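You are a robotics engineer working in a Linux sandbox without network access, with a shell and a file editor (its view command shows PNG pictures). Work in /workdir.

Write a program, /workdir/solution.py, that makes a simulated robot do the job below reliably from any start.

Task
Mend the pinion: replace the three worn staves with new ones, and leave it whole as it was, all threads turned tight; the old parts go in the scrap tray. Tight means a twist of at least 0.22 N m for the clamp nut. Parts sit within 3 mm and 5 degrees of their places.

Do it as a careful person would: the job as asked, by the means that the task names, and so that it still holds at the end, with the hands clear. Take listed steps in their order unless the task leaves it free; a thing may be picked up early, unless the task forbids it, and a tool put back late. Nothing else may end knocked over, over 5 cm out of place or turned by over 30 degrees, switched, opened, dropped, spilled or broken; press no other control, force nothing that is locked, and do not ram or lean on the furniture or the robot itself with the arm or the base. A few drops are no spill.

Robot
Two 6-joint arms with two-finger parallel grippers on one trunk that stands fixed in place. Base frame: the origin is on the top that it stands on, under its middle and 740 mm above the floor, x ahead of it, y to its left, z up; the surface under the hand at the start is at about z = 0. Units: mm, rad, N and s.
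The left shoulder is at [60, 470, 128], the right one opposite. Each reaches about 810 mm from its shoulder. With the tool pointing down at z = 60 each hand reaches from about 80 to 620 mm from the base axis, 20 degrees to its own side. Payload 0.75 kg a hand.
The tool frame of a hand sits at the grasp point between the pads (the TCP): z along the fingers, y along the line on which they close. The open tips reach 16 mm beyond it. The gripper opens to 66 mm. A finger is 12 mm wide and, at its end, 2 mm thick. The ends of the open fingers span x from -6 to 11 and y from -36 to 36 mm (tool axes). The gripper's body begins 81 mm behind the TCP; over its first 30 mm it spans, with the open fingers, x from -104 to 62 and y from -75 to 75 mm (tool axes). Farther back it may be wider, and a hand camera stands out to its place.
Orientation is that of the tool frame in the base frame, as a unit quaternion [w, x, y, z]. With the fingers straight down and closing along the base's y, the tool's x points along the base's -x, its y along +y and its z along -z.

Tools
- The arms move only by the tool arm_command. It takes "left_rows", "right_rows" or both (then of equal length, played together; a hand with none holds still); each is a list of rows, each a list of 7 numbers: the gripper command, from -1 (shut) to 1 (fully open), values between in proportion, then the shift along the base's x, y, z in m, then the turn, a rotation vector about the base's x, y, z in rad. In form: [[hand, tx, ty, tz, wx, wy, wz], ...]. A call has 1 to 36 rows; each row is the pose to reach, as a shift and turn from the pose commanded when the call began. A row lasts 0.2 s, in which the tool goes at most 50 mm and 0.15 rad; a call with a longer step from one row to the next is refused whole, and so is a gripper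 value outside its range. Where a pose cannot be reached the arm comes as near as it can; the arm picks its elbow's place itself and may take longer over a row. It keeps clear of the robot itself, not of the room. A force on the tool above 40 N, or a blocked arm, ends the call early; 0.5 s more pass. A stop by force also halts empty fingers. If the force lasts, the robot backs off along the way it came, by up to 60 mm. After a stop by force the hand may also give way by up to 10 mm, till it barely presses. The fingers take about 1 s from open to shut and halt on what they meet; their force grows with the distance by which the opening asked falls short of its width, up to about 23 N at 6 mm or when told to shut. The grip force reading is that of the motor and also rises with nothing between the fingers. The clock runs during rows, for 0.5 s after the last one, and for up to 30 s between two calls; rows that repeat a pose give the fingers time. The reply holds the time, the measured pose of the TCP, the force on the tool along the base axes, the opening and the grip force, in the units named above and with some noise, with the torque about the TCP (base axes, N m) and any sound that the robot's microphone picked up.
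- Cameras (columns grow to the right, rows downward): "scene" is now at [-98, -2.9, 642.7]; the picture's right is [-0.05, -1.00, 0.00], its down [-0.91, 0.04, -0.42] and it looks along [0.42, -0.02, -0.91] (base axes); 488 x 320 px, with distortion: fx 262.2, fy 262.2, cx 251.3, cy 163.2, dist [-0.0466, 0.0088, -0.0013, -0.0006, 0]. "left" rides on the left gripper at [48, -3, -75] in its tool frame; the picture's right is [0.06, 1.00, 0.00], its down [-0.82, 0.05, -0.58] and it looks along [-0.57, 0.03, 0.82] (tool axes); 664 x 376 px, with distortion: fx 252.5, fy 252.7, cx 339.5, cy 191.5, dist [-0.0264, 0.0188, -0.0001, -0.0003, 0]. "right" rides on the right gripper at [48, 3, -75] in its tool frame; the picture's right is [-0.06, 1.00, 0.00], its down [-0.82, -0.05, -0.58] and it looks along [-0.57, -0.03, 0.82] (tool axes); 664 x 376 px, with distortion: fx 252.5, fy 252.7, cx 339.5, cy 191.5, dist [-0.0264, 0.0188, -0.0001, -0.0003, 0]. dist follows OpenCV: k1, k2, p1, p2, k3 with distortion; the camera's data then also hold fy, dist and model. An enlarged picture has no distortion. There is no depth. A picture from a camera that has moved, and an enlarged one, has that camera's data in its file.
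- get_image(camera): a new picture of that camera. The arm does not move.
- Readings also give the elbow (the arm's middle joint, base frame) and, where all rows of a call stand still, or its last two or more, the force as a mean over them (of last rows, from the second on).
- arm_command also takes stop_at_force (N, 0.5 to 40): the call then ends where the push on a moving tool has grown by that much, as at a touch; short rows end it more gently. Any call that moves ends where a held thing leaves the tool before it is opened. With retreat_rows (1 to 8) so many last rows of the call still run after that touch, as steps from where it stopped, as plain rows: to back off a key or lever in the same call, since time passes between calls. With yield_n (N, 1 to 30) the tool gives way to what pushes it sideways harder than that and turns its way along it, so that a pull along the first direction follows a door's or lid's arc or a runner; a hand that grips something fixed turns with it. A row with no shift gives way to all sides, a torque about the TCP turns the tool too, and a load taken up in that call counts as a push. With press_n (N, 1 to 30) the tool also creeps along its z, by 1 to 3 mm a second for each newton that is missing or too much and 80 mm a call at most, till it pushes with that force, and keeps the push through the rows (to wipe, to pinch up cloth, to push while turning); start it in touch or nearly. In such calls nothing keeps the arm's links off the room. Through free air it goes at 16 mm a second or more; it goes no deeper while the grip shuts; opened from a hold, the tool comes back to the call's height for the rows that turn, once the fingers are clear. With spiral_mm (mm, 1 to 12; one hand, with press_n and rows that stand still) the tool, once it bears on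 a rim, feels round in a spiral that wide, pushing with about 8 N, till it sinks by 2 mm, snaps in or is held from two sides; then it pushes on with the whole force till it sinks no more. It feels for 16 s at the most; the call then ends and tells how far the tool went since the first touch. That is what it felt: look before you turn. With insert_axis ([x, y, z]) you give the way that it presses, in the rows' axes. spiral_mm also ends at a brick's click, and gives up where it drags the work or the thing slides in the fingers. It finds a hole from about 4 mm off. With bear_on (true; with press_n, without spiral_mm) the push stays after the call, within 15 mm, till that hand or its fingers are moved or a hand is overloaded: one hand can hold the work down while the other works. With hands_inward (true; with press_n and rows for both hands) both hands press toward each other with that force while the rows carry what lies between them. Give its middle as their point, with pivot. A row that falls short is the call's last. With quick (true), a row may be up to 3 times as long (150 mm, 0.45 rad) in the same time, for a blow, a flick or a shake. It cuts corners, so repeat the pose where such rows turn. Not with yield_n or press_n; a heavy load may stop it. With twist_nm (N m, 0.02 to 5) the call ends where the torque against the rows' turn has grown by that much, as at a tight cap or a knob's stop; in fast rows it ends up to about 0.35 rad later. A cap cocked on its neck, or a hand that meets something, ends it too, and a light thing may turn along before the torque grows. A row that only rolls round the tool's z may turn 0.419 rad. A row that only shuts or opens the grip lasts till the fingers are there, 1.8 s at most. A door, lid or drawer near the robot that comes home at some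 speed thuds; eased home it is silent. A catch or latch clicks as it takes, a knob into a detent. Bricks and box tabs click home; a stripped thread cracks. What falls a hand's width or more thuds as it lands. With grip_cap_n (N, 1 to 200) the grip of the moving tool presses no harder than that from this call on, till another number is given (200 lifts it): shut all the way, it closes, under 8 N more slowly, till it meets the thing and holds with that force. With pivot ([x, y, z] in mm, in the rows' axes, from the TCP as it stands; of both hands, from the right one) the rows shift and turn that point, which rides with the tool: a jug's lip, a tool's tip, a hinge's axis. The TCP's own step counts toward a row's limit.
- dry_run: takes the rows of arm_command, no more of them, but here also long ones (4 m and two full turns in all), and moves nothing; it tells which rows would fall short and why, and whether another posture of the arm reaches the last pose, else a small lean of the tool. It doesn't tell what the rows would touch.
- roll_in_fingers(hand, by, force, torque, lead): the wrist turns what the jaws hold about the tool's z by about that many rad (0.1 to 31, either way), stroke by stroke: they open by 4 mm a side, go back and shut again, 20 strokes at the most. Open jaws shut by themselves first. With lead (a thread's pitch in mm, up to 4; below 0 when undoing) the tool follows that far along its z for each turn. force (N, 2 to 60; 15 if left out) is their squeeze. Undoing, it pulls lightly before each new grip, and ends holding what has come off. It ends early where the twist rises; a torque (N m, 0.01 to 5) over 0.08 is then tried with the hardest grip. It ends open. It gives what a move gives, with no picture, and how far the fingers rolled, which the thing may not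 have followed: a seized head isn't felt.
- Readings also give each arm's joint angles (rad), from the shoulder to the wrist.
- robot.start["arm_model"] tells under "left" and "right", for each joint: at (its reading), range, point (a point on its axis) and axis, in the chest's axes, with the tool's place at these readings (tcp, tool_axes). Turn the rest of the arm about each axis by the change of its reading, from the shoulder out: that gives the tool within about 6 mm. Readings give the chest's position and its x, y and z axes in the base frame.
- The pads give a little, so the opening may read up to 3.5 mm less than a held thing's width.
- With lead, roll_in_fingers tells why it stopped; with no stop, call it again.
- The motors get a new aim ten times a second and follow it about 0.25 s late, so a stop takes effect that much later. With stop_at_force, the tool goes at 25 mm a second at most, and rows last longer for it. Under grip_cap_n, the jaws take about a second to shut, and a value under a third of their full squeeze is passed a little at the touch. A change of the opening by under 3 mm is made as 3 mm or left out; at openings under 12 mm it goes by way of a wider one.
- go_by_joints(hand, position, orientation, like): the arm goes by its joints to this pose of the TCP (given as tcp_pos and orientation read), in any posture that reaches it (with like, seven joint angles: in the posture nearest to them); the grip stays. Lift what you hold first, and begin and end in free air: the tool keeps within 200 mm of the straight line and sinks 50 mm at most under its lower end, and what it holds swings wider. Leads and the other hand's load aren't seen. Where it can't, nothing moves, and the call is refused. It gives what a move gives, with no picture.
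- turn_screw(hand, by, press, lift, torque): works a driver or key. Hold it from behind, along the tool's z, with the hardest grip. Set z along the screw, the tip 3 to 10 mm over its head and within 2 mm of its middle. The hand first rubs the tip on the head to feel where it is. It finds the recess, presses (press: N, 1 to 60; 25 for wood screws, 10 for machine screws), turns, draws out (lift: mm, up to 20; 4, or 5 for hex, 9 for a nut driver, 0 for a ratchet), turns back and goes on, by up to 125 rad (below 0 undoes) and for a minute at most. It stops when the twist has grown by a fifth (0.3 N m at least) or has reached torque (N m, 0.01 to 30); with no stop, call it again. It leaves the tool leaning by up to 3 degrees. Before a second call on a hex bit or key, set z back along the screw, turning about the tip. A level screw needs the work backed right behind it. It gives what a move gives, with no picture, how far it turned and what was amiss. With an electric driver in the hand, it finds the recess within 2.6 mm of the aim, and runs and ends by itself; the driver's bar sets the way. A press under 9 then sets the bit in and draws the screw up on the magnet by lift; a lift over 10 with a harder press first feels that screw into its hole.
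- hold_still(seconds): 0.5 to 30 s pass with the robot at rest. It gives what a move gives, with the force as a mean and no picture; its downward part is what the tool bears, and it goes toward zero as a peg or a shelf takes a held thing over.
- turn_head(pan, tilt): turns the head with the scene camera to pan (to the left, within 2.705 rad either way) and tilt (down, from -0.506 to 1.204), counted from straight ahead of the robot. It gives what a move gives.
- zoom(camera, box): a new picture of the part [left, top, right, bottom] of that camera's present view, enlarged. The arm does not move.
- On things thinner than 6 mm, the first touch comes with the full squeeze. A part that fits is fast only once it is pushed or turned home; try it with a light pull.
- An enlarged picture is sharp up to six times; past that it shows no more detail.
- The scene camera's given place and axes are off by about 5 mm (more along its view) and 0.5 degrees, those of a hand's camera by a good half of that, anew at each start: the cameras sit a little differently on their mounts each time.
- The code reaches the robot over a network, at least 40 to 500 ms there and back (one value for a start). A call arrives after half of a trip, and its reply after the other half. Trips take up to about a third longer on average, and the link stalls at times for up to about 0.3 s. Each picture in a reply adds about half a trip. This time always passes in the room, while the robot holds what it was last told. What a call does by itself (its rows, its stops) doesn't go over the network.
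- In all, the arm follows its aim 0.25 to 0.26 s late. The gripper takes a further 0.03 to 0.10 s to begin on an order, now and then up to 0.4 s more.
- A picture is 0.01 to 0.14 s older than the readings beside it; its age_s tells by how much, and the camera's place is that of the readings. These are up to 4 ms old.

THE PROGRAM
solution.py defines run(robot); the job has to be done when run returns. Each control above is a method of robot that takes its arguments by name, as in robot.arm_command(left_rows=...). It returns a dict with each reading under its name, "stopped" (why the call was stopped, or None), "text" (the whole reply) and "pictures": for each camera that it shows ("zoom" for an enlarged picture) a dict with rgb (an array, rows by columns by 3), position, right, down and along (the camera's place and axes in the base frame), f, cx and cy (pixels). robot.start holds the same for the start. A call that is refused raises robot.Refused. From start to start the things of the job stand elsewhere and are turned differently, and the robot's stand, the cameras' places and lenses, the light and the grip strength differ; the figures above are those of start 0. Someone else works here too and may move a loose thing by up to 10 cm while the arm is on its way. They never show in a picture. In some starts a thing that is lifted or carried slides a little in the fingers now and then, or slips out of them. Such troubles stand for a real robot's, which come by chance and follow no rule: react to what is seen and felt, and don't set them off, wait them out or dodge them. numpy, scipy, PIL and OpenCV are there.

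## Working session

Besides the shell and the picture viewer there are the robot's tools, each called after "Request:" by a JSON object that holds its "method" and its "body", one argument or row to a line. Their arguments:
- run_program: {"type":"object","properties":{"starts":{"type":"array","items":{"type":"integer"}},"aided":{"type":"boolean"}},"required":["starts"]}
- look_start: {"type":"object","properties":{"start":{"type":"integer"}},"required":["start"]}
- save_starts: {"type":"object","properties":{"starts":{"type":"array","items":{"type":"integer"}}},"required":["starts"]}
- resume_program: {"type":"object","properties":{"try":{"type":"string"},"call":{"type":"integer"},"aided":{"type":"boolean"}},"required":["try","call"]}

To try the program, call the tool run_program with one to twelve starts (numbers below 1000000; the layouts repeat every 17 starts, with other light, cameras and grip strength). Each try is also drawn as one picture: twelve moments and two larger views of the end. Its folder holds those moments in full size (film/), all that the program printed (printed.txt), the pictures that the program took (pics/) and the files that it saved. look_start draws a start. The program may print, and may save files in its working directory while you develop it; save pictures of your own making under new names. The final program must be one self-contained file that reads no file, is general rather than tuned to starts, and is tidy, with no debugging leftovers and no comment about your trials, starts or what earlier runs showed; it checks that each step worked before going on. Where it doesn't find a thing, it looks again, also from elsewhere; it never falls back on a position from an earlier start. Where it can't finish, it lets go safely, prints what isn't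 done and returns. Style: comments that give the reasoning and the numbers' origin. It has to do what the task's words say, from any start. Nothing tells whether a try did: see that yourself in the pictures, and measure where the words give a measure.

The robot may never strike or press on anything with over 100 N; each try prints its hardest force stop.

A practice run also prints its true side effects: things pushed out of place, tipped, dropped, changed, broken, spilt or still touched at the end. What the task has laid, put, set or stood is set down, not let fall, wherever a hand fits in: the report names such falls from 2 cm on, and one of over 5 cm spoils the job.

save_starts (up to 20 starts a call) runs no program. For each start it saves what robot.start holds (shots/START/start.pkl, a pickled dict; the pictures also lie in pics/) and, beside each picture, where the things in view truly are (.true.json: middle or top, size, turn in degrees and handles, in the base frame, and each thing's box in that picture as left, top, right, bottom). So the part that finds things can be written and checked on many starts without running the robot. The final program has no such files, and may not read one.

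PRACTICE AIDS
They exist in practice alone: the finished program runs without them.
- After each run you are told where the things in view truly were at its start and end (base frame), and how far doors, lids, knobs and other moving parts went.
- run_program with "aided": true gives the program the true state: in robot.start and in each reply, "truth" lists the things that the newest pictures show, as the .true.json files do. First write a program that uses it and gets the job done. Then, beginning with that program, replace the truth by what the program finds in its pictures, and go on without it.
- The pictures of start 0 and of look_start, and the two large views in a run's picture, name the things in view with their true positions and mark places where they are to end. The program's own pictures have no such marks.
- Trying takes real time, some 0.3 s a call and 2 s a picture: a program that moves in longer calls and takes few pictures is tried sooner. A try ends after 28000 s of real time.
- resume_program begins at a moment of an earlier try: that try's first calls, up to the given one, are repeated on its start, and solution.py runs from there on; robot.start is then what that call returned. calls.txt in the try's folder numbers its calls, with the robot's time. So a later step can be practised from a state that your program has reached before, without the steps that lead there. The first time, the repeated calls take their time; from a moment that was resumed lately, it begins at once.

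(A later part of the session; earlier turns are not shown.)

```bash
cd /workdir && cat dev/src/30_arm.py
```

```text
# ---------------------------------------------------------------------------------------------------------------
# The arms

JOINTS = [0, 1, 3, 4, 5, 6]             # the third of the seven readings belongs to no joint
WRIST = 200.0                           # from the TCP back to the wrist's joint
# The elbow is straight at a reading of 0.2 rad, and near that the robot loses its way. So it is kept bent to ELBOW or
# more, at which the wrist is STRETCH from the shoulder.
ELBOW, STRETCH = 0.5, 599.0
# Measured by bringing the joints to the same aims from either side, all over the workspace: shoulder and elbow hang
# behind their aims by HANG for each mm of the wrist's lever about them, and each joint sticks within a band that
# widens with that load. Allowing for both brings the hand within about 1 mm of its target instead of 15.
HANG = np.array([0, 4.3, 3.4, 0, 0, 0]) * 1e-5
STICK, STICK_PER_HANG = np.array([5.3, 1.9, 2.0, 1.7, 1.1, 4.8]) * 1e-3, 0.52
MAST_ROOM = 200.0                       # this far from the head's mast the hand can turn and lean any way


class Arm:
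    """One arm, steered by its joints. `pos` and `rot` are the TCP's pose as calibrated.

    Of the joints' angles, `joints` are those read, `goal` those wanted, and `aim` those asked for to get them.
    """

    def __init__(self, robot, side):
        self.robot, self.side = robot, side
        start = robot.start
        model = start['arm_model'][side]
        self.chest = np.array(start['chest position'])
        self.rest, self.points, self.limits = (np.array(model[k], float)[JOINTS] for k in ('at', 'point', 'range'))
        self.axes = unit(np.array(model['axis'])[JOINTS])
        self.rest_pos = np.array(model['tcp'])
        self.rest_rot = Rotation.from_matrix(np.array(model['tool_axes']).T).as_matrix()
        self.shoulder, self.limits[2, 0] = self.chest + self.points[1], ELBOW
        self.zeros, self.shift = np.zeros(6), np.zeros(3)       # the joints' and the base's errors
        self.bias = np.zeros(6)                                 # what they hang beyond HANG, as under a load
        self.opening = WIDEST
        self.held = self.left_at = None                         # the pose in the hand of what it holds; where it left it
        self.gripped, self.mishaps = 0.0, 0                     # that thing's width; what has gone wrong with this grip
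        self.barred = []                                        # poses at which the arm would meet the robot's body
        self.read(start)
        self.aim, self.goal, self.astray = self.joints, self.joints, True
        self.lens = View(start['pictures'][side])
        self.eye, self.eye_rot = self.in_hand(self.lens.eye, self.lens.rot)
        self.mount = self.eye, self.eye_rot

    # Kinematics

    def chain(self, joints):
        """The TCP's place and axes at these joint angles, and its Jacobian."""
        rot, pos, points, axes = np.eye(3), self.chest, [], []
        turns = turn(self.axes * (joints - self.rest)[:, None])
        for point, axis, own in zip(self.points, self.axes, turns):
            points.append(pos + rot @ point)
            axes.append(rot @ axis)
            pos, rot = pos + rot @ (point - own @ point), rot @ own
        tcp, axes = pos + rot @ self.rest_pos, np.array(axes)
        return tcp, rot @ self.rest_rot, np.vstack([np.cross(axes, tcp - np.array(points)).T, axes.T])

    def pose(self, joints):
        pos, rot, _ = self.chain(joints + self.zeros)
        return pos + self.shift, rot

    def in_hand(self, pos, rot):
        """A pose in the base frame, told in the tool frame."""
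        return self.rot.T @ (pos - self.pos), self.rot.T @ rot

    def in_base(self, pos, rot):
        return self.pos + self.rot @ pos, self.rot @ rot

    def overreach(self, pos, rot):
        """How far and which way the wrist would lie beyond STRETCH."""
        out = pos - WRIST * rot[:, 2] - self.shoulder - self.shift
        return unit(out) * max(np.linalg.norm(out) - STRETCH, 0)

    def solve(self, pos, rot, near=None, spare=0.0):
        """The joint readings for that pose, elbow up; None if it is out of reach or within `spare` of a limit."""
        if np.linalg.norm(self.overreach(pos, rot)) > 5:
            return None
        if near is None:
            swing = bearing(pos - self.shoulder) - bearing(self.points[4] - self.points[1])
            near = np.array([self.rest[0] + wrap(swing) * self.axes[0, 2], 0.2, 1.3, 0.0, 1.5, 0.0])
            left = rot @ self.pose(near)[1].T
            near[5] = bearing(left[:, 0]) * self.chain(near)[2][5, 5]
        joints = near.copy()
        for _ in range(30):
            now, axes, jacobian = self.chain(joints + self.zeros)
            error = np.r_[pos - self.shift - now, rotvec(rot @ axes.T)]
            step = np.linalg.lstsq(jacobian, error, rcond=None)[0]
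            joints += step * min(1.0, 0.3 / max(np.abs(step).max(), 1e-12))
            if np.abs(step).max() < 1e-4:
                joints[5] = wrap(joints[5])
                inside = (self.limits[:, 0] + spare < joints) & (joints < self.limits[:, 1] - spare)
                return joints if inside.all() else None
        return None

    def reaches(self, pos, rot, spare=0.1):
        barred = any(np.linalg.norm(pos - place) < 50 and np.linalg.norm(rot - axes) < 0.5 for place, axes in self.barred)
        return not barred and self.solve(pos, rot, spare=spare) is not None

    def leaning(self, pos, rot, about):
        """The pose, with the wrist leaning toward the shoulder about a point as far as need be; None if none will do."""
        axis = np.cross(Z, heading(bearing(self.shoulder - pos)))
        poses = ((about + lean @ (pos - about), lean @ rot) for lean in turn(axis * np.arange(0, 0.9, 0.05)[:, None]))
        return next((pose for pose in poses if self.reaches(*pose, 0.05)), None)

    def within_reach(self, pos, rot, about=None):
        if pose := self.leaning(pos, rot, pos if about is None else about):
            return pose
        raise Mishap(f'the {self.side} arm cannot reach {np.round(pos)}')

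    def best_of(self, options, room, enough=2.5):
        """Of the (cost, pose) the best: in reach, cheap, and with room up to `enough`. None if none will do."""
        best, most = None, -np.inf
        for cost, (pos, rot) in sorted(options, key=lambda option: option[0]):
            if 2.5 - cost < most:       # enough room is worth 2.5
                break
            space = room.at(pos, rot)
            worth = 2.5 * min(space / enough, 1) - cost
            if space > -0.5 and worth > most and self.reaches(pos, rot):
                joints = self.solve(pos + 35 * Z, rot, spare=0.1)       # the hand comes down from there
                # With its elbow bent under 0.8 rad the arm sets the hand less surely.
                if joints is not None and (worth := worth - 6 * max(0.0, 0.8 - joints[2])) > most:
                    best, most = (pos, rot), worth
        return best

    def way_up(self, pos, rot, height):
        """Poses that lead from this one straight up to `height`, and there away from the mast."""
        height = max(height, pos[2])
        places = [at_height(pos, z) for z in np.linspace(pos[2], height, 2 + int((height - pos[2]) / 25))[1:]]
        if gap(pos, ORIGIN) < MAST_ROOM:
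            places.append(at_height(MAST_ROOM * heading(bearing(pos)), height))
        return [self.within_reach(place, rot) for place in places]

    # Moving

    def read(self, reply):
        """Take a reply's readings. The angles come rounded to 0.1 degree, so the TCP's place refines them."""
        joints = np.array(reply[self.side + '_joint angles'])[JOINTS]
        tcp, _, jacobian = self.chain(joints)
        lever = jacobian[:3]
        trust = np.eye(3) * (0.15 / 6e-4) ** 2      # the place's noise over the angles' noise
        self.joints = joints + lever.T @ np.linalg.solve(lever @ lever.T + trust, reply[self.side + '_tcp_pos'] - tcp)
        self.pos, self.rot = self.pose(self.joints)
        self.width = reply[self.side + '_width']
        self.force, self.torque = (np.array(reply[self.side + name]) for name in ('_force', '_wrist_torque'))
        self.reply = reply

    def aim_for(self, goal, way=0.0):
        """The aim that brings the joints to `goal` when each comes in that way round (1 or -1), or keeps them there."""
        _, axes, jacobian = self.chain(goal)
        hang = HANG * (jacobian[2] - WRIST * np.cross(jacobian[3:].T, axes[:, 2])[:, 2])
        return goal + hang + self.bias + way * (STICK + STICK_PER_HANG * np.abs(hang))

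    def play(self, aims, **limits):
        """Send the joints through these aims, one a row."""
        grip = 2 * self.opening / WIDEST - 1
        for first in range(0, len(aims), 36):
            part = aims[first:first + 36]
            pos, rot, _ = self.chain(self.aim)
            rows, twist = [], np.zeros(3)
            for aim in part:
                there, axes, _ = self.chain(aim)
                short = rotvec(axes @ rot.T)        # past a half turn the vector must go on growing, not flip
                twist = min((short, short - 2 * np.pi * unit(short)), key=lambda v: np.linalg.norm(v - twist))
                rows.append([float(v) for v in (grip, *((there - pos) / 1000), *twist)])
            self.read(self.robot.arm_command(**{self.side + '_rows': rows}, **limits))
            self.aim, stopped = part[-1], self.reply['stopped']
            if 'out of reach' in self.reply['text']:        # a row that falls short ends the call as well
                stopped = stopped or 'a pose was out of reach'
                self.barred += [self.pose(aims[-1])] * ("robot's body" in self.reply['text'])
            if stopped:
                # The robot has then set an aim of its own, which is only roughly known until the next `jump`.
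                self.aim, self.astray = self.joints if 'measured' in stopped else self.aim_for(self.joints), True
            if stopped or self.held and self.empty():
                self.goal = 2 * self.aim - self.aim_for(self.aim)
                raise Mishap(f'the {self.side} arm was stopped: {stopped or "it lost its hold"}')

    def follow(self, goals, **limits):
        """Lead the joints through these angles. At the end they are left in the middle of their bands."""
        aims, way, mark = [], np.zeros(6), self.goal
        for goal in goals:
            moved = np.abs(goal - mark) > 5e-4
            way, mark = np.where(moved, np.sign(goal - mark), way), np.where(moved, goal, mark)
            aims.append(self.aim_for(goal, way))
        self.play(aims + aims[-1:] * 2 + [self.aim_for(goals[-1])], **limits)      # the arm trails by over a row
        self.goal = goals[-1]

    def empty(self):
        """Whether the fingers have lost what they gripped. A stave that has slid to its tenon reads over half."""
        return self.width < 0.45 * self.gripped

    def jump(self, pos, rot):
        """Let the robot itself bring the hand to a pose in free air; afterwards its aim is known exactly."""
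        goal = self.solve(pos, rot)
        aim = self.aim_for(goal)
        there, axes, _ = self.chain(aim)
        quaternion = np.roll(Rotation.from_matrix(axes).as_quat(), 1)
        self.read(self.robot.go_by_joints(hand=self.side, position=there.tolist(), orientation=quaternion.tolist(),
                                          like=np.insert(aim, 2, 0.0).tolist()))
        self.aim, self.goal, self.astray = aim, goal, False

    def target(self):
        """The pose in which the arm would come to rest with nothing in its way."""
        return self.pose(self.goal)

    def line(self, pos, rot, step=10.0, pivot=ORIGIN):
        """The joint angles that take the point `pivot` (tool frame) straight on to that pose, `step` mm a row."""
        pos0, rot0 = self.target()
        twist = rotvec(rot @ rot0.T)
        a, b = pos0 + rot0 @ pivot, pos + rot @ pivot
        length = max(np.linalg.norm(b - a), np.linalg.norm(pos - pos0))
        count = int(np.ceil(max(length / step, np.linalg.norm(twist) / min(0.1, step / 100), 1e-6)))
        goals = [self.goal]
        for share in np.arange(1, count + 1) / count:
            axes = turn(twist * share) @ rot0
            goals.append(self.solve(a + (b - a) * share - axes @ pivot, axes, goals[-1], -0.05))
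            if goals[-1] is None or np.abs(goals[-1] - goals[-2]).max() > 1.0:
                raise Mishap(f'the {self.side} arm cannot reach {np.round(pos)}')
        return goals[1:]

    def glide(self, pos, rot, step=10.0, pivot=ORIGIN):
        self.follow(self.line(pos, rot, step, pivot))

    def swing(self, *poses):
        """Take the TCP briskly through poses in free air. The hand turns as its joints do, which spares their ends."""
        joints, goals = self.goal, []
        for pos, rot in poses:
            begin, goal = self.pose(joints)[0], self.solve(pos, rot)
            if goal is None:
                raise Mishap(f'the {self.side} arm cannot reach {np.round(pos)}')
            axes = [self.pose(joints + (goal - joints) * s)[1] for s in np.linspace(0, 1, 9)]
            angle = 8 * max(np.linalg.norm(rotvec(b @ a.T)) for a, b in zip(axes, axes[1:]))
            count = int(np.ceil(max(np.linalg.norm(pos - begin) / 28, angle / 0.11, 1e-6)))
            if count > 1:
                goals += goals[-1:] * 2         # or the arm would cut the corner
            for share in np.arange(1, count + 1) / count:
                between = joints + (goal - joints) * share
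                place, axes = begin + (pos - begin) * share, self.pose(between)[1]
                goals.append(self.solve(place - self.overreach(place, axes), axes, between, -0.1))
                if goals[-1] is None:
                    raise Mishap(f'the {self.side} arm finds no way to {np.round(pos)}')
            if count > 1:
                goals += goals[-1:]
            joints = goal
        self.follow(goals)

    def travel(self, pos, rot, height):
        """Up to `height`, across, and down to the pose."""
        up = self.way_up(*self.target(), height)
        if self.astray:
            self.swing(*up)
            with suppress(self.robot.Refused):      # till it works, `place` makes up for the aim's error
                self.jump(*up[-1])
            up = []
        self.swing(*up, *self.way_up(pos, rot, height)[::-1], (pos, rot))

    def place(self, pos, rot, within=1.0, point=ORIGIN, tries=4):
        """Bring the hand to rest in free air, with `point` (tool frame) that near its place.

        Each joint comes in the way round that it will go on when the hand sinks, so what it misses now, which is
        learnt, holds for that move as well.
        """
        for attempt in range(tries):
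            goals = self.line(pos, rot)
            sinking = -np.linalg.pinv(self.chain(goals[-1])[2])[:, 2]
            back = 6e-3 * np.where(np.abs(sinking) > 2e-4, np.sign(sinking), [1, 1, 1, -1, 1, 1])
            self.follow([goal - back for goal in goals] + [goals[-1] - back * share for share in (1, 0.5, 0)])
            self.learn((self.goal - self.joints) * (0.6 if attempt else 1.0))   # later misses are mostly chance
            miss = self.pos + self.rot @ point - pos - rot @ point
            if np.linalg.norm(miss * [1, 1, 0.5]) < within:
                break

    def learn(self, bias):
        self.bias, self.goal = self.bias + bias, self.goal - bias

    def lift(self, by, step=10.0):
        pos, rot = self.target()
        self.glide(pos + by * Z, rot, step)

    def lower(self, pos, rot, step=4.0):
        self.glide(pos, rot, step)
        if self.lag()[2] > 5:
            raise Mishap(f'something is in the way of the {self.side} hand')

    def jiggle(self, radius=1.5):
        """Move round in a small circle, which lets a chamfer that the hand presses on take hold."""
        steps = np.linalg.pinv(self.chain(self.goal)[2])[:, :3]
        self.follow([self.goal + steps @ heading(a) * radius for a in np.arange(13) * np.pi / 4] + [self.goal])

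    def roll(self, by, **limits):
        """Turn the hand about its own axis, anticlockwise as seen from above."""
        count = int(np.ceil(abs(by) / 0.3 + 1e-6))
        step = np.eye(6)[5] * by / count * np.sign(self.chain(self.goal)[2][5, 5])
        self.follow([self.goal + step * i for i in (0.3, *range(1, count + 1))], **limits)

    def creep(self, by):
        """Roll by one small step and keep up the push; gives the torque about the vertical."""
        way = np.eye(6)[5] * np.sign(by * self.chain(self.goal)[2][5, 5])
        self.goal = self.goal + way * abs(by)
        self.play([self.aim_for(self.goal, way)])
        return self.torque[2]

    def twist(self, by, about):
        """Turn the hand that way about the vertical through a point."""
        parts = int(np.ceil(abs(by) / 2))
        for _ in range(parts):
            pos, rot = self.target()
            self.glide(about + turn(by / parts * Z) @ (pos - about), turn(by / parts * Z) @ rot, pivot=rot.T @ (about - pos))

    def lag(self):
        """How far the hand is held off its target; each mm stands for about 2.5 N."""
        return self.pos - self.target()[0]

    def ease(self):
        """Take off the push against whatever bears the hand."""
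        self.lift(self.lag()[2] - 1.0, 2.0)

    def touch(self, most):
        """Sink by up to `most` mm until something bears the hand, then take the weight off again."""
        lag, force = self.lag()[2], self.force[2]
        for _ in range(int(most / 2.5)):
            self.lift(-2.5, 1.25)
            # Both are more than the joints' sticking can account for. Near the shoulder the arm is too stiff to lag.
            if self.lag()[2] - lag > 4 or self.force[2] - force > 9:
                self.ease()
                return True
        return False

    def wait(self, seconds):
        self.read(self.robot.hold_still(seconds=seconds))

    def fingers(self, opening):
        """Open or shut the fingers in place; 0 grips with the full force."""
        if self.held:
            self.learn(-self.bias)      # the load is gone
            self.left_at = self.in_base(*self.held)[0]
        self.opening, self.held = opening, None
        self.play([self.aim] * (3 + int(abs(opening - self.width) / 12)))       # some 13 mm a row, begun late

    def seize(self, pos, rot, width):
        """Shut the fingers on a thing of that width which has this pose."""
        self.fingers(0)
        if abs(self.width - width) > min(3, width / 2):
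            raise Mishap(f'the fingers shut to {self.width:.0f} mm, not to {width:.0f}')
        pos, rot = self.in_hand(pos, rot)
        self.held = pos * [1, 0, 1], rot        # the pads have centred it
        self.gripped, self.mishaps = self.width, 0

    def holding_at(self, place, rot):
        """The tool's pose, close to the axes `rot`, in which the held thing stands upright at `place`."""
        return with_point_at(place, upright(rot @ self.held[1][:, 2]) @ rot, self.held[0])

    # Looking

    def look(self, around=None, zoom=1.0):
        """A picture from the hand's camera, enlarged about a point if asked, with the fingers masked."""
        camera = self.in_base(self.eye, self.eye_rot)
        if zoom == 1:
            picture = self.robot.get_image(camera=self.side)['pictures'][self.side]
        else:
            part = self.lens.placed(*camera).box(around, zoom)
            picture = self.robot.zoom(camera=self.side, box=part)['pictures']['zoom']
        view = View(picture).placed(*camera)
        for body in finger_bodies(self.width):
            view.hide(self.pos + body @ self.rot.T, view.focal[0] / 80)
        return view

    def see_held(self, view, shape):
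        """Find how the held thing lies now. It may have slid down by up to 20 mm; it swivels only if it was pushed."""
        pos, rot = self.held
        point, view = rot.T @ (PADS - pos), view.placed(self.eye, self.eye_rot)
        down, fits = unit(-self.rot[2] * [1, 0, 1]), []
        for swivels in ([0.0], np.arange(-12, 13) * 0.04):
            fits.append(locate(view, about(shape, point), PADS + 8 * down, rot, [2, 1, 3, 0.02, 0.012, 0.02], 14,
                               swivels, Y, (down, 0.3 * np.cross(Y, down))))
            if fits[0].share > 0.65:
                break
        fit = max(fits, key=lambda fit: fit.share)
        if fit.share < SEEN:
            raise Mishap('the part does not show in the hand')
        self.held = fit.pos - fit.rot @ point, fit.rot

    def find_fingers(self):
        """Find where the camera truly sits on the hand (up to 7 mm from its given place) from the fingertips."""
        def shape(eye):
            return finger_outline(self.width)
        reply = self.robot.zoom(camera=self.side, box=self.lens.placed(*self.mount).box(10 * Z, 1.7))
        view = View(reply['pictures']['zoom']).placed(*self.mount)
        fit = max((locate(view, shape, view.rot[:, 2] * depth, LEVEL, [4, 4, 4] + [0.003] * 3, 12, across=view.rot.T)
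                   for depth in (-5, 0, 5)), key=lambda fit: fit.count)
        if fit.share < 0.62:
            return False
        self.mount = self.eye, self.eye_rot = fit.rot.T @ (view.eye - fit.pos), fit.rot.T @ view.rot
        return True

    def calibrate(self, sightings, pos, rot):
        """Solve the arm's errors from sightings of a thing that truly has the pose (pos, rot).

        A sighting holds the joints' readings and the thing's pose in the camera's frame. Unknown are the joints'
        zeros, a shift of the base that takes up the scene camera's error, and what is left of the hand camera's.
        Returns the largest miss that remains, in mm.
        """
        # How large each of these errors runs: the wrist's joints are the worst.
        usual = np.r_[0.02, 0.01, 0.012, 0.04, 0.04, 0.04, 5, 5, 0.7, [0.4] * 3, [0.004] * 3]
        noise = np.r_[[0.35] * 3, [0.003] * 3]

        def take(errors):
            self.zeros, self.shift = errors[:6], errors[6:9]
            self.eye, self.eye_rot = self.mount[0] + errors[9:12], turn(errors[12:]) @ self.mount[1]
            misses = []
            for joints, seen_pos, seen_rot in sightings:
                tcp, axes = self.pose(joints)
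                misses.append(np.r_[tcp + axes @ (self.eye + self.eye_rot @ seen_pos) - pos,
                                    rotvec(axes @ self.eye_rot @ seen_rot @ rot.T)])
            return np.array(misses)

        solved = least_squares(lambda e: np.r_[(take(e * usual) / noise).ravel(), e], np.zeros(15)).x * usual
        worst = np.linalg.norm(take(solved)[:, :3], axis=1).max()
        self.read(self.reply)
        return worst
```

```bash
cd /workdir && cat dev/src/50_clamp.py dev/src/70_job.py
```

```text
# ---------------------------------------------------------------------------------------------------------------
# The nut and the top disc

# A way to hold a part: the point gripped and the hand's possible bearings, both in the part's frame; where that point
# then lies in the tool frame; the opening to come with, and the one read with the part.
Hold = namedtuple('Hold', 'point sides at opening width')
BY_TIPS = Hold(17 * Z, (-np.pi / 2, np.pi / 2), np.array([0.7, 0, 4]), WIDEST, 53.0)
BY_TIPS_LYING = BY_TIPS._replace(point=15 * Z, at=np.array([PAD_X, 0, 12]))     # they lie only 7 mm over the bench
BY_WINGS = [Hold(np.array([x, 0, 18]), (0, np.pi), np.array([PAD_X, 0, 11]), 16.0, 3.3) for x in (-20, 20)]
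BY_RIM = Hold(1.5 * Z, np.array([-0.6, 0, 0.6, 2.54, np.pi, 3.74]), PADS, WIDEST, 36.5)
BY_HUB = Hold(28 * Z, np.arange(24) * np.pi / 12, PADS, WIDEST, 41.2)
NUT_LOOSE_Z = 162.0                     # where the nut's base rests on the stud before the thread takes
# The grip on the wings' tips slips at 0.3 N m, and creeps even under less. So on its thread the nut is turned by the
# fingers standing as a fork astride its cone: they meet the wings' faces 0.95 rad from crosswise.
FORK, FORK_PLAY = 34.0, 0.95
FORK_OVER = np.array([0.7, 0.0, 25.0])              # the nut's base in the tool frame then
STROKE = 1.9                            # the wrist turns this far either side of its middle bearing
TIGHT = 0.45                            # N m; twice what is asked, as the wrist's friction blurs readings by 0.1


def next_from(begin, angle, way):
    """The first bearing from `begin` on, going that way round, which equals `angle` but for half turns."""
    return begin + way * ((way * (angle - begin)) % np.pi)


class Clamp:
    """Takes the nut and the top disc off and puts them back, with the arm that is nearer."""

    def __init__(self, bench):
        self.bench = bench
        self.arm = bench.nearest(bench.centre)
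        self.side = bench.facing(self.arm, bench.centre)        # strokes of the wrist lie evenly about this bearing
        self.nut = bench.centre + NUT_Z * Z         # where each was last seen or put
        self.disc = bench.centre + DISC_Z * Z
        self.wings = self.nut_home = self.disc_home = None

    # Finding

    def on_pinion(self, place):
        return gap(place, self.bench.centre) < 15 and place[2] > SEAT_Z

    def see_nut(self, place, skew=0.0):
        """The nut's Fit if it is near that place: upright, cocked, lying on its rim and wing tips, or upside down."""
        arm, middle, best = self.arm, place + 12 * Z, None
        if not self.bench.in_sight(arm, middle):
            return None
        view = self.bench.look_down(arm, middle, self.bench.facing(arm, place) + skew, 130, 2)
        for tilt, doubt in ((0.0, 0.01), (0.0, 0.15), (2.13, 0.1), (2.55, 0.25), (3.0, 0.25)):
            fit = locate(view, about(nut_shape, 12 * Z), middle, turn(tilt * X), [3, 3, 3, doubt, doubt, 0.1], 22,
                         np.radians(np.arange(0, 360 if tilt else 180, 10)))
            under, fit.pos = fit.pos - 12 * Z, fit.pos - 12 * fit.rot[:, 2]
            if fit.share > SEEN - 0.06 and is_brass(view, fit.pos, fit.rot) and (not best or fit.count > best.count):
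                best, self.nut, self.wings = fit, under, yaw_of(fit.rot)
                self.bench.note('nut', self.nut)
                if fit.share > 0.65 and doubt < 0.1:
                    break
        return best

    def spot_nut(self, place):
        """The same for a nut up to 120 mm from the place, which is first sought by its colour from farther off."""
        arm, bench = self.arm, self.bench
        if bench.in_sight(arm, place + 12 * Z):
            view = bench.look_down(arm, place + 12 * Z, bench.facing(arm, place), 285)
            if 'leaflet' in bench.things:       # it has a picture of the nut
                view.hide(bench.things['leaflet'])
            plan = Plan(view, place, (120, 120), place[2] + 12, 3.0)
            score, spot, _ = plan.match(plan.brass(), nut_stamp, 50, [0])[0]
            if score > 0.3:
                return self.see_nut(spot - 12 * Z) or self.see_nut(spot - 12 * Z, 1.3)
        return None

    def find_nut(self):
        bench = self.bench
        if fit := self.see_nut(self.nut):
            return fit
        for places in (bench.likely_places('nut', self.nut, Plan.brass, nut_stamp, 50, 10),
                       [bench.centre + (DISC_Z + DISC_THICK) * Z, *bench.nooks()]):
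            for place in places:
                if fit := self.spot_nut(place):
                    return fit
        raise Trouble('the nut was not found')

    def see_disc(self, place):
        """The top disc's Fit if it is near that place, with x toward its blind hole."""
        if not self.bench.in_sight(self.arm, place + DISC_THICK * Z):
            return None
        for side in self.bench.facing(self.arm, place) + np.array([0, 0.8, -0.8]):
            view = self.bench.look_down(self.arm, place + DISC_THICK * Z, side, 190)
            fit = locate(view, bare_disc_shape, place, LEVEL, [3, 3, 4, 0.05, 0.05, 0.1], 25,
                         np.radians(np.arange(0, 90, 5)))
            if fit.share < SEEN:
                return None
            if len(blind := blind_holes(view, fit.pos, fit.rot)) == 1:
                self.disc, fit.rot = fit.pos, fit.rot @ turn(blind[0] * np.pi / 4 * Z)
                self.bench.note('disc', fit.pos, fit.rot)
                return fit
        raise Trouble("the top disc's way round could not be told")

    def find_disc(self):
        """It may also have dropped onto the pinion, and stuck on the tenons or the arbor."""
        for places in (self.bench.likely_places('disc', self.disc, Plan.dark_spots, holes_stamp, 68, DISC_THICK),
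                       [self.bench.centre + (DISC_Z + rise) * Z for rise in (5, 20, 35)]):
            for place in places:
                if fit := self.see_disc(place):
                    return fit
        raise Trouble('the top disc was not found')

    # Gripping

    def come_down(self, pos, rot, opening=WIDEST):
        self.arm.opening = opening
        self.arm.travel(pos + 30 * way_out(rot), rot, CLEAR_Z)
        self.arm.place(pos + 28 * way_out(rot), rot)
        self.arm.lower(pos, rot)

    def pick_up(self, name, fit, holds, sides=()):
        """Take a part by the first hold that has room, in line with it if possible, and near to these bearings."""
        arm, sides = self.arm, np.array([self.bench.facing(self.arm, fit.pos), *sides])
        points = self.bench.obstacles(name, 'pinion' if fit.pos[2] > DISC_Z - 10 else None)
        for hold in holds:
            leaning = [(lean, fit.rot @ hand_axes(side, lean)) for side in hold.sides for lean in np.arange(-31, 32) * 0.1]
            grips = [(12 * abs(lean) + 0.5 * np.abs(wrap(yaw_of(rot) - sides)).max(),
                      with_point_at(fit.pos + fit.rot @ hold.point, rot, hold.at))
                     for lean, rot in leaning if tilt_of(-rot[:, 2]) < SLANT + 0.05]
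            if grip := arm.best_of(grips, Room(points, hold.opening, hold.width), 8):
                self.come_down(*grip, hold.opening)
                arm.seize(fit.pos, fit.rot, hold.width)
                del self.bench.things[name]
                arm.lift(20, 2.5)
                return
        raise Trouble(f'the hand finds no room at the {name}')

    def take_nut(self, fit):
        tilt = tilt_of(fit.rot[:, 2])
        self.pick_up('nut', fit, [BY_TIPS, *BY_WINGS] if tilt < 1 else [BY_TIPS_LYING] + [BY_RIM] * int(tilt > 2.5))

    def take_disc(self, fit):
        """The turn that it needs to go home is shared out between the hand's bearings here and over the pinion."""
        self.pick_up('disc', fit, [BY_HUB], [self.side + yaw_of(fit.rot) - yaw_of(self.disc_home[1])])
        if self.on_pinion(fit.pos):
            self.arm.lift(CLEAR_Z - self.arm.pos[2], 5)

    def in_line(self, hold):
        """Whether the hand has its part by this hold, and straight enough to put it on the pinion."""
        arm = self.arm
        return abs(arm.width - hold.width) < 3 and tilt_of(-arm.held[1][:, 2]) < 0.08 and arm.mishaps < 2

    # The thread. A `way` of 1 undoes the nut, one of -1 does it up.

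    def stand_fork(self, way):
        """Stand the fingers across the wings, with 0.55 rad of the play left; gives the angle of the stroke."""
        arm = self.arm
        side = next_from(self.side - way * (STROKE + 0.1), self.wings + way * (FORK_PLAY - 0.55), way)
        pos, rot = with_point_at(self.nut, hand_axes(side), FORK_OVER)
        if np.linalg.norm(arm.pos - pos) > 10:
            self.come_down(pos, rot)
        else:
            arm.roll(side - self.side - wrap(yaw_of(arm.target()[1]) - self.side))
            if np.linalg.norm(arm.pos - pos) > 1.8:
                arm.place(pos, rot, 1.2)
        arm.fingers(FORK)
        return self.side + way * STROKE - side

    def end_stroke(self, stroke):
        """Open the fork, and reckon where its stroke has left the nut."""
        turned = stroke - np.sign(stroke) * 0.55
        self.wings, self.nut = self.wings + turned, self.nut + turned / (2 * np.pi) * PITCH * Z
        self.arm.fingers(WIDEST)

    def spin(self, way, height):
        """Run the nut along its thread till it has passed that height. The limit on the twist is only a guard."""
        while way * (height - self.nut[2]) > 0:
            stroke = self.stand_fork(way)
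            self.arm.roll(stroke, twist_nm=TIGHT if way < 0 else 2 * TIGHT)
            self.end_stroke(stroke)

    def grip_nut(self, begin, way):
        """Grip the wings' tips, at the hand's first bearing from `begin` on that suits them; gives that bearing."""
        side = next_from(begin, self.wings + np.pi / 2, way)
        self.come_down(*with_point_at(self.nut + BY_TIPS.point, hand_axes(side), BY_TIPS.at))
        self.arm.seize(self.nut, turn(self.wings * Z), BY_TIPS.width)
        return side

    def comes_along(self, side, way):
        """Turn the held nut to the stroke's end and pull with some 12 N; if its thread holds, let go of it."""
        arm = self.arm
        arm.twist(self.side + way * STROKE - side, self.nut)
        before = arm.pos[2]
        arm.lift(5.5 + arm.lag()[2], 2.0)
        if arm.pos[2] - before > 3:
            return True
        arm.lift(arm.lag()[2], 2.0)
        arm.fingers(WIDEST)
        return False

    def nut_off(self):
        """Bring the nut to a free place on the bench, from the stud or from wherever else it is."""
        arm, bench = self.arm, self.bench
        if not arm.held and self.on_pinion(self.find_nut().pos):
            self.nut_home = self.nut_home or self.nut[2]
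            self.spin(1, self.nut_home + 8)         # the thread ends some 10 mm up
        spots = bench.free_spots(arm, 35, [ring(spot, 95) for spot in bench.free_spots(arm, DISC_R)[:1]])
        for _ in range(8):
            if arm.held:
                self.nut = bench.set_down(arm, spots)
                bench.note('nut', self.nut)
                return
            if not self.on_pinion((fit := self.find_nut()).pos):
                self.take_nut(fit)
            elif self.comes_along(self.grip_nut(self.side - STROKE, 1), 1):
                arm.lift(25)
        raise Trouble('the nut does not come off')

    def onto_stud(self):
        """Set the held nut on the stud and press lightly; gives the hand's bearing."""
        arm, side = self.arm, self.side + np.pi - STROKE
        stud, rot = self.disc_home[0] - DISC_Z * Z, hand_axes(side)
        arm.travel(*arm.holding_at(stud + (STUD_Z + 22) * Z, rot), LOADED_Z)
        arm.see_held(arm.look(arm.pos - 10 * Z, 2.0), nut_shape)
        arm.place(*arm.holding_at(stud + (STUD_Z + 8) * Z, rot), 0.7, arm.held[0], 6)
        self.nut = stud + NUT_LOOSE_Z * Z
        arm.glide(*arm.holding_at(self.nut - 3 * Z, rot), 2)
        arm.jiggle(1.0)                 # the stud's tip centres the nut
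        return side

    def nut_on(self):
        """Start the nut on the stud, and run it down to within a turn and a half of its seat."""
        arm = self.arm
        if not arm.held and not self.on_pinion((fit := self.find_nut()).pos):
            self.take_nut(fit)
        if arm.held and not self.in_line(BY_TIPS):
            self.nut_off()
            raise Mishap('the nut had to be set down for a better grip')
        if arm.held or self.nut[2] > self.nut_home + 8:
            if self.comes_along(self.onto_stud() if arm.held else self.grip_nut(self.side + STROKE, -1), -1):
                raise Mishap('the thread did not take')
            self.find_nut()
        self.spin(-1, self.nut_home + 2.5)

    def tighten(self):
        arm = self.arm
        self.find_nut()
        for _ in range(8):
            stroke = self.stand_fork(-1)
            # The first steps only take up the play, so they tell the wrist's own friction.
            friction, twist, turned = np.mean([arm.creep(-0.06) for _ in range(4)]), 0.0, -0.24
            while turned > stroke:
                step = -0.08 if twist < 0.17 else -0.025        # on its seat the twist grows by up to 9 N m a rad
                twist, turned = arm.creep(step) - friction, turned + step
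                if twist > TIGHT:
                    arm.roll(0.4)
                    arm.fingers(WIDEST)
                    if self.find_nut().pos[2] > self.nut_home + 2.5:
                        raise Trouble('the nut is tight before it is home')
                    return
            self.end_stroke(turned)
        raise Trouble('the nut does not get tight')

    # The disc

    def disc_off(self):
        """Bring the top disc to a free place on the bench."""
        arm, bench = self.arm, self.bench
        spots = bench.free_spots(arm, DISC_R)
        if not arm.held:
            fit = self.find_disc()
            self.disc_home = self.disc_home or (fit.pos, turn(yaw_of(fit.rot) * Z))
            self.take_disc(fit)
        self.disc = bench.set_down(arm, spots)
        bench.note('disc', self.disc)

    def disc_on(self):
        arm, (home, axes) = self.arm, self.disc_home

        def over(height):
            return with_point_at(home + height * Z, axes @ arm.held[1].T, arm.held[0])
        if not arm.held:
            self.take_disc(self.find_disc())
        if not self.in_line(BY_HUB) or abs(wrap(yaw_of(over(0)[1]) - self.side)) > STROKE:
            self.disc_off()
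            raise Mishap('the top disc had to be set down for a better grip')
        arm.travel(*arm.within_reach(*over(STUD_Z + 22 - DISC_Z)), LOADED_Z)
        self.disc = home
        arm.see_held(arm.look(), bare_disc_shape)
        # The square hole has 6 mm of room about the stud, so the disc is lined up once more just above the arbor.
        arm.place(*over(STUD_Z + 10 - DISC_Z), 1.5, arm.held[0])
        arm.place(*over(44), 0.7, arm.held[0], 6)
        # First the arbor's taper and then the tenons' chamfers lead it, each over some 2.5 mm sideways.
        for height in (28, 14, 4, -4):
            arm.glide(*over(height), 2.5)
            if arm.lag()[2] > 3.5 - min(height, 0):
                arm.jiggle()
            if arm.lag()[2] > 4.5 - min(height, 0):
                raise Mishap('the top disc does not go down')
        arm.ease()
        arm.fingers(WIDEST)
        arm.lift(40)
        fit = self.see_disc(home)
        if not fit or abs(fit.pos[2] - home[2]) > 2.5 or np.linalg.norm(rotvec(fit.rot @ axes.T)) > 0.05:
            raise Mishap('the top disc does not sit as it did')


# ---------------------------------------------------------------------------------------------------------------
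# The job

def come_clear(arm):
    """After a mishap: keep what is still held, else open the fingers, and rise out of the work."""
    arm.mishaps += 1
    for _ in range(3):
        with suppress(Mishap, arm.robot.Refused):
            arm.wait(1.0)               # time for the fingers to shut, and for what has fallen to come to rest
            if not arm.held or arm.empty():
                arm.fingers(min(max(arm.width + 8, STAVE_OPENING), WIDEST))
            pos, rot = arm.target()
            arm.glide(*arm.within_reach(pos + np.clip(CARRY_Z - pos[2], 0, 30) * Z, rot), 5)
            return


def attempt(bench, step, *details):
    """Do a step. Each begins from what it finds, so that it can be begun again after a mishap."""
    for left in reversed(range(10)):
        try:
            return step(*details)
        except (Trouble, bench.robot.Refused) as trouble:
            if bench.out:
                come_clear(bench.out)
            if not left or type(trouble) is Trouble:
                raise


def mend(bench):
    """Does the job, and before each step yields what is undone if that step fails."""
    yield 'nothing is done'
    attempt(bench, bench.survey)
    clamp, staves = Clamp(bench), Staves(bench)
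    yield 'the nut is not off'
    attempt(bench, clamp.nut_off)
    yield 'the top disc is not off'
    attempt(bench, clamp.disc_off)
    yield 'the worn staves are not all in the tray'
    attempt(bench, staves.find_worn)
    for _ in range(3):
        attempt(bench, staves.scrap)
    yield 'the new staves are not all in'
    for count in (6, 7, 8):
        attempt(bench, staves.renew, count)
    yield 'the top disc is not back'
    attempt(bench, clamp.disc_on)
    yield 'the nut is not back on'
    attempt(bench, clamp.nut_on)
    yield 'the nut is not tight'
    attempt(bench, clamp.tighten)


def run(robot):
    bench, undone = Bench(robot), None
    try:
        for undone in mend(bench):
            pass
        print('The pinion is mended.')
    except (Trouble, robot.Refused) as trouble:
        print(f'Not finished: {undone}, nor what comes after it ({trouble}).')
    try:
        attempt(bench, bench.let_go)
    except (Trouble, robot.Refused) as trouble:
        print(f'The hands could not be taken clear ({trouble}).')
```

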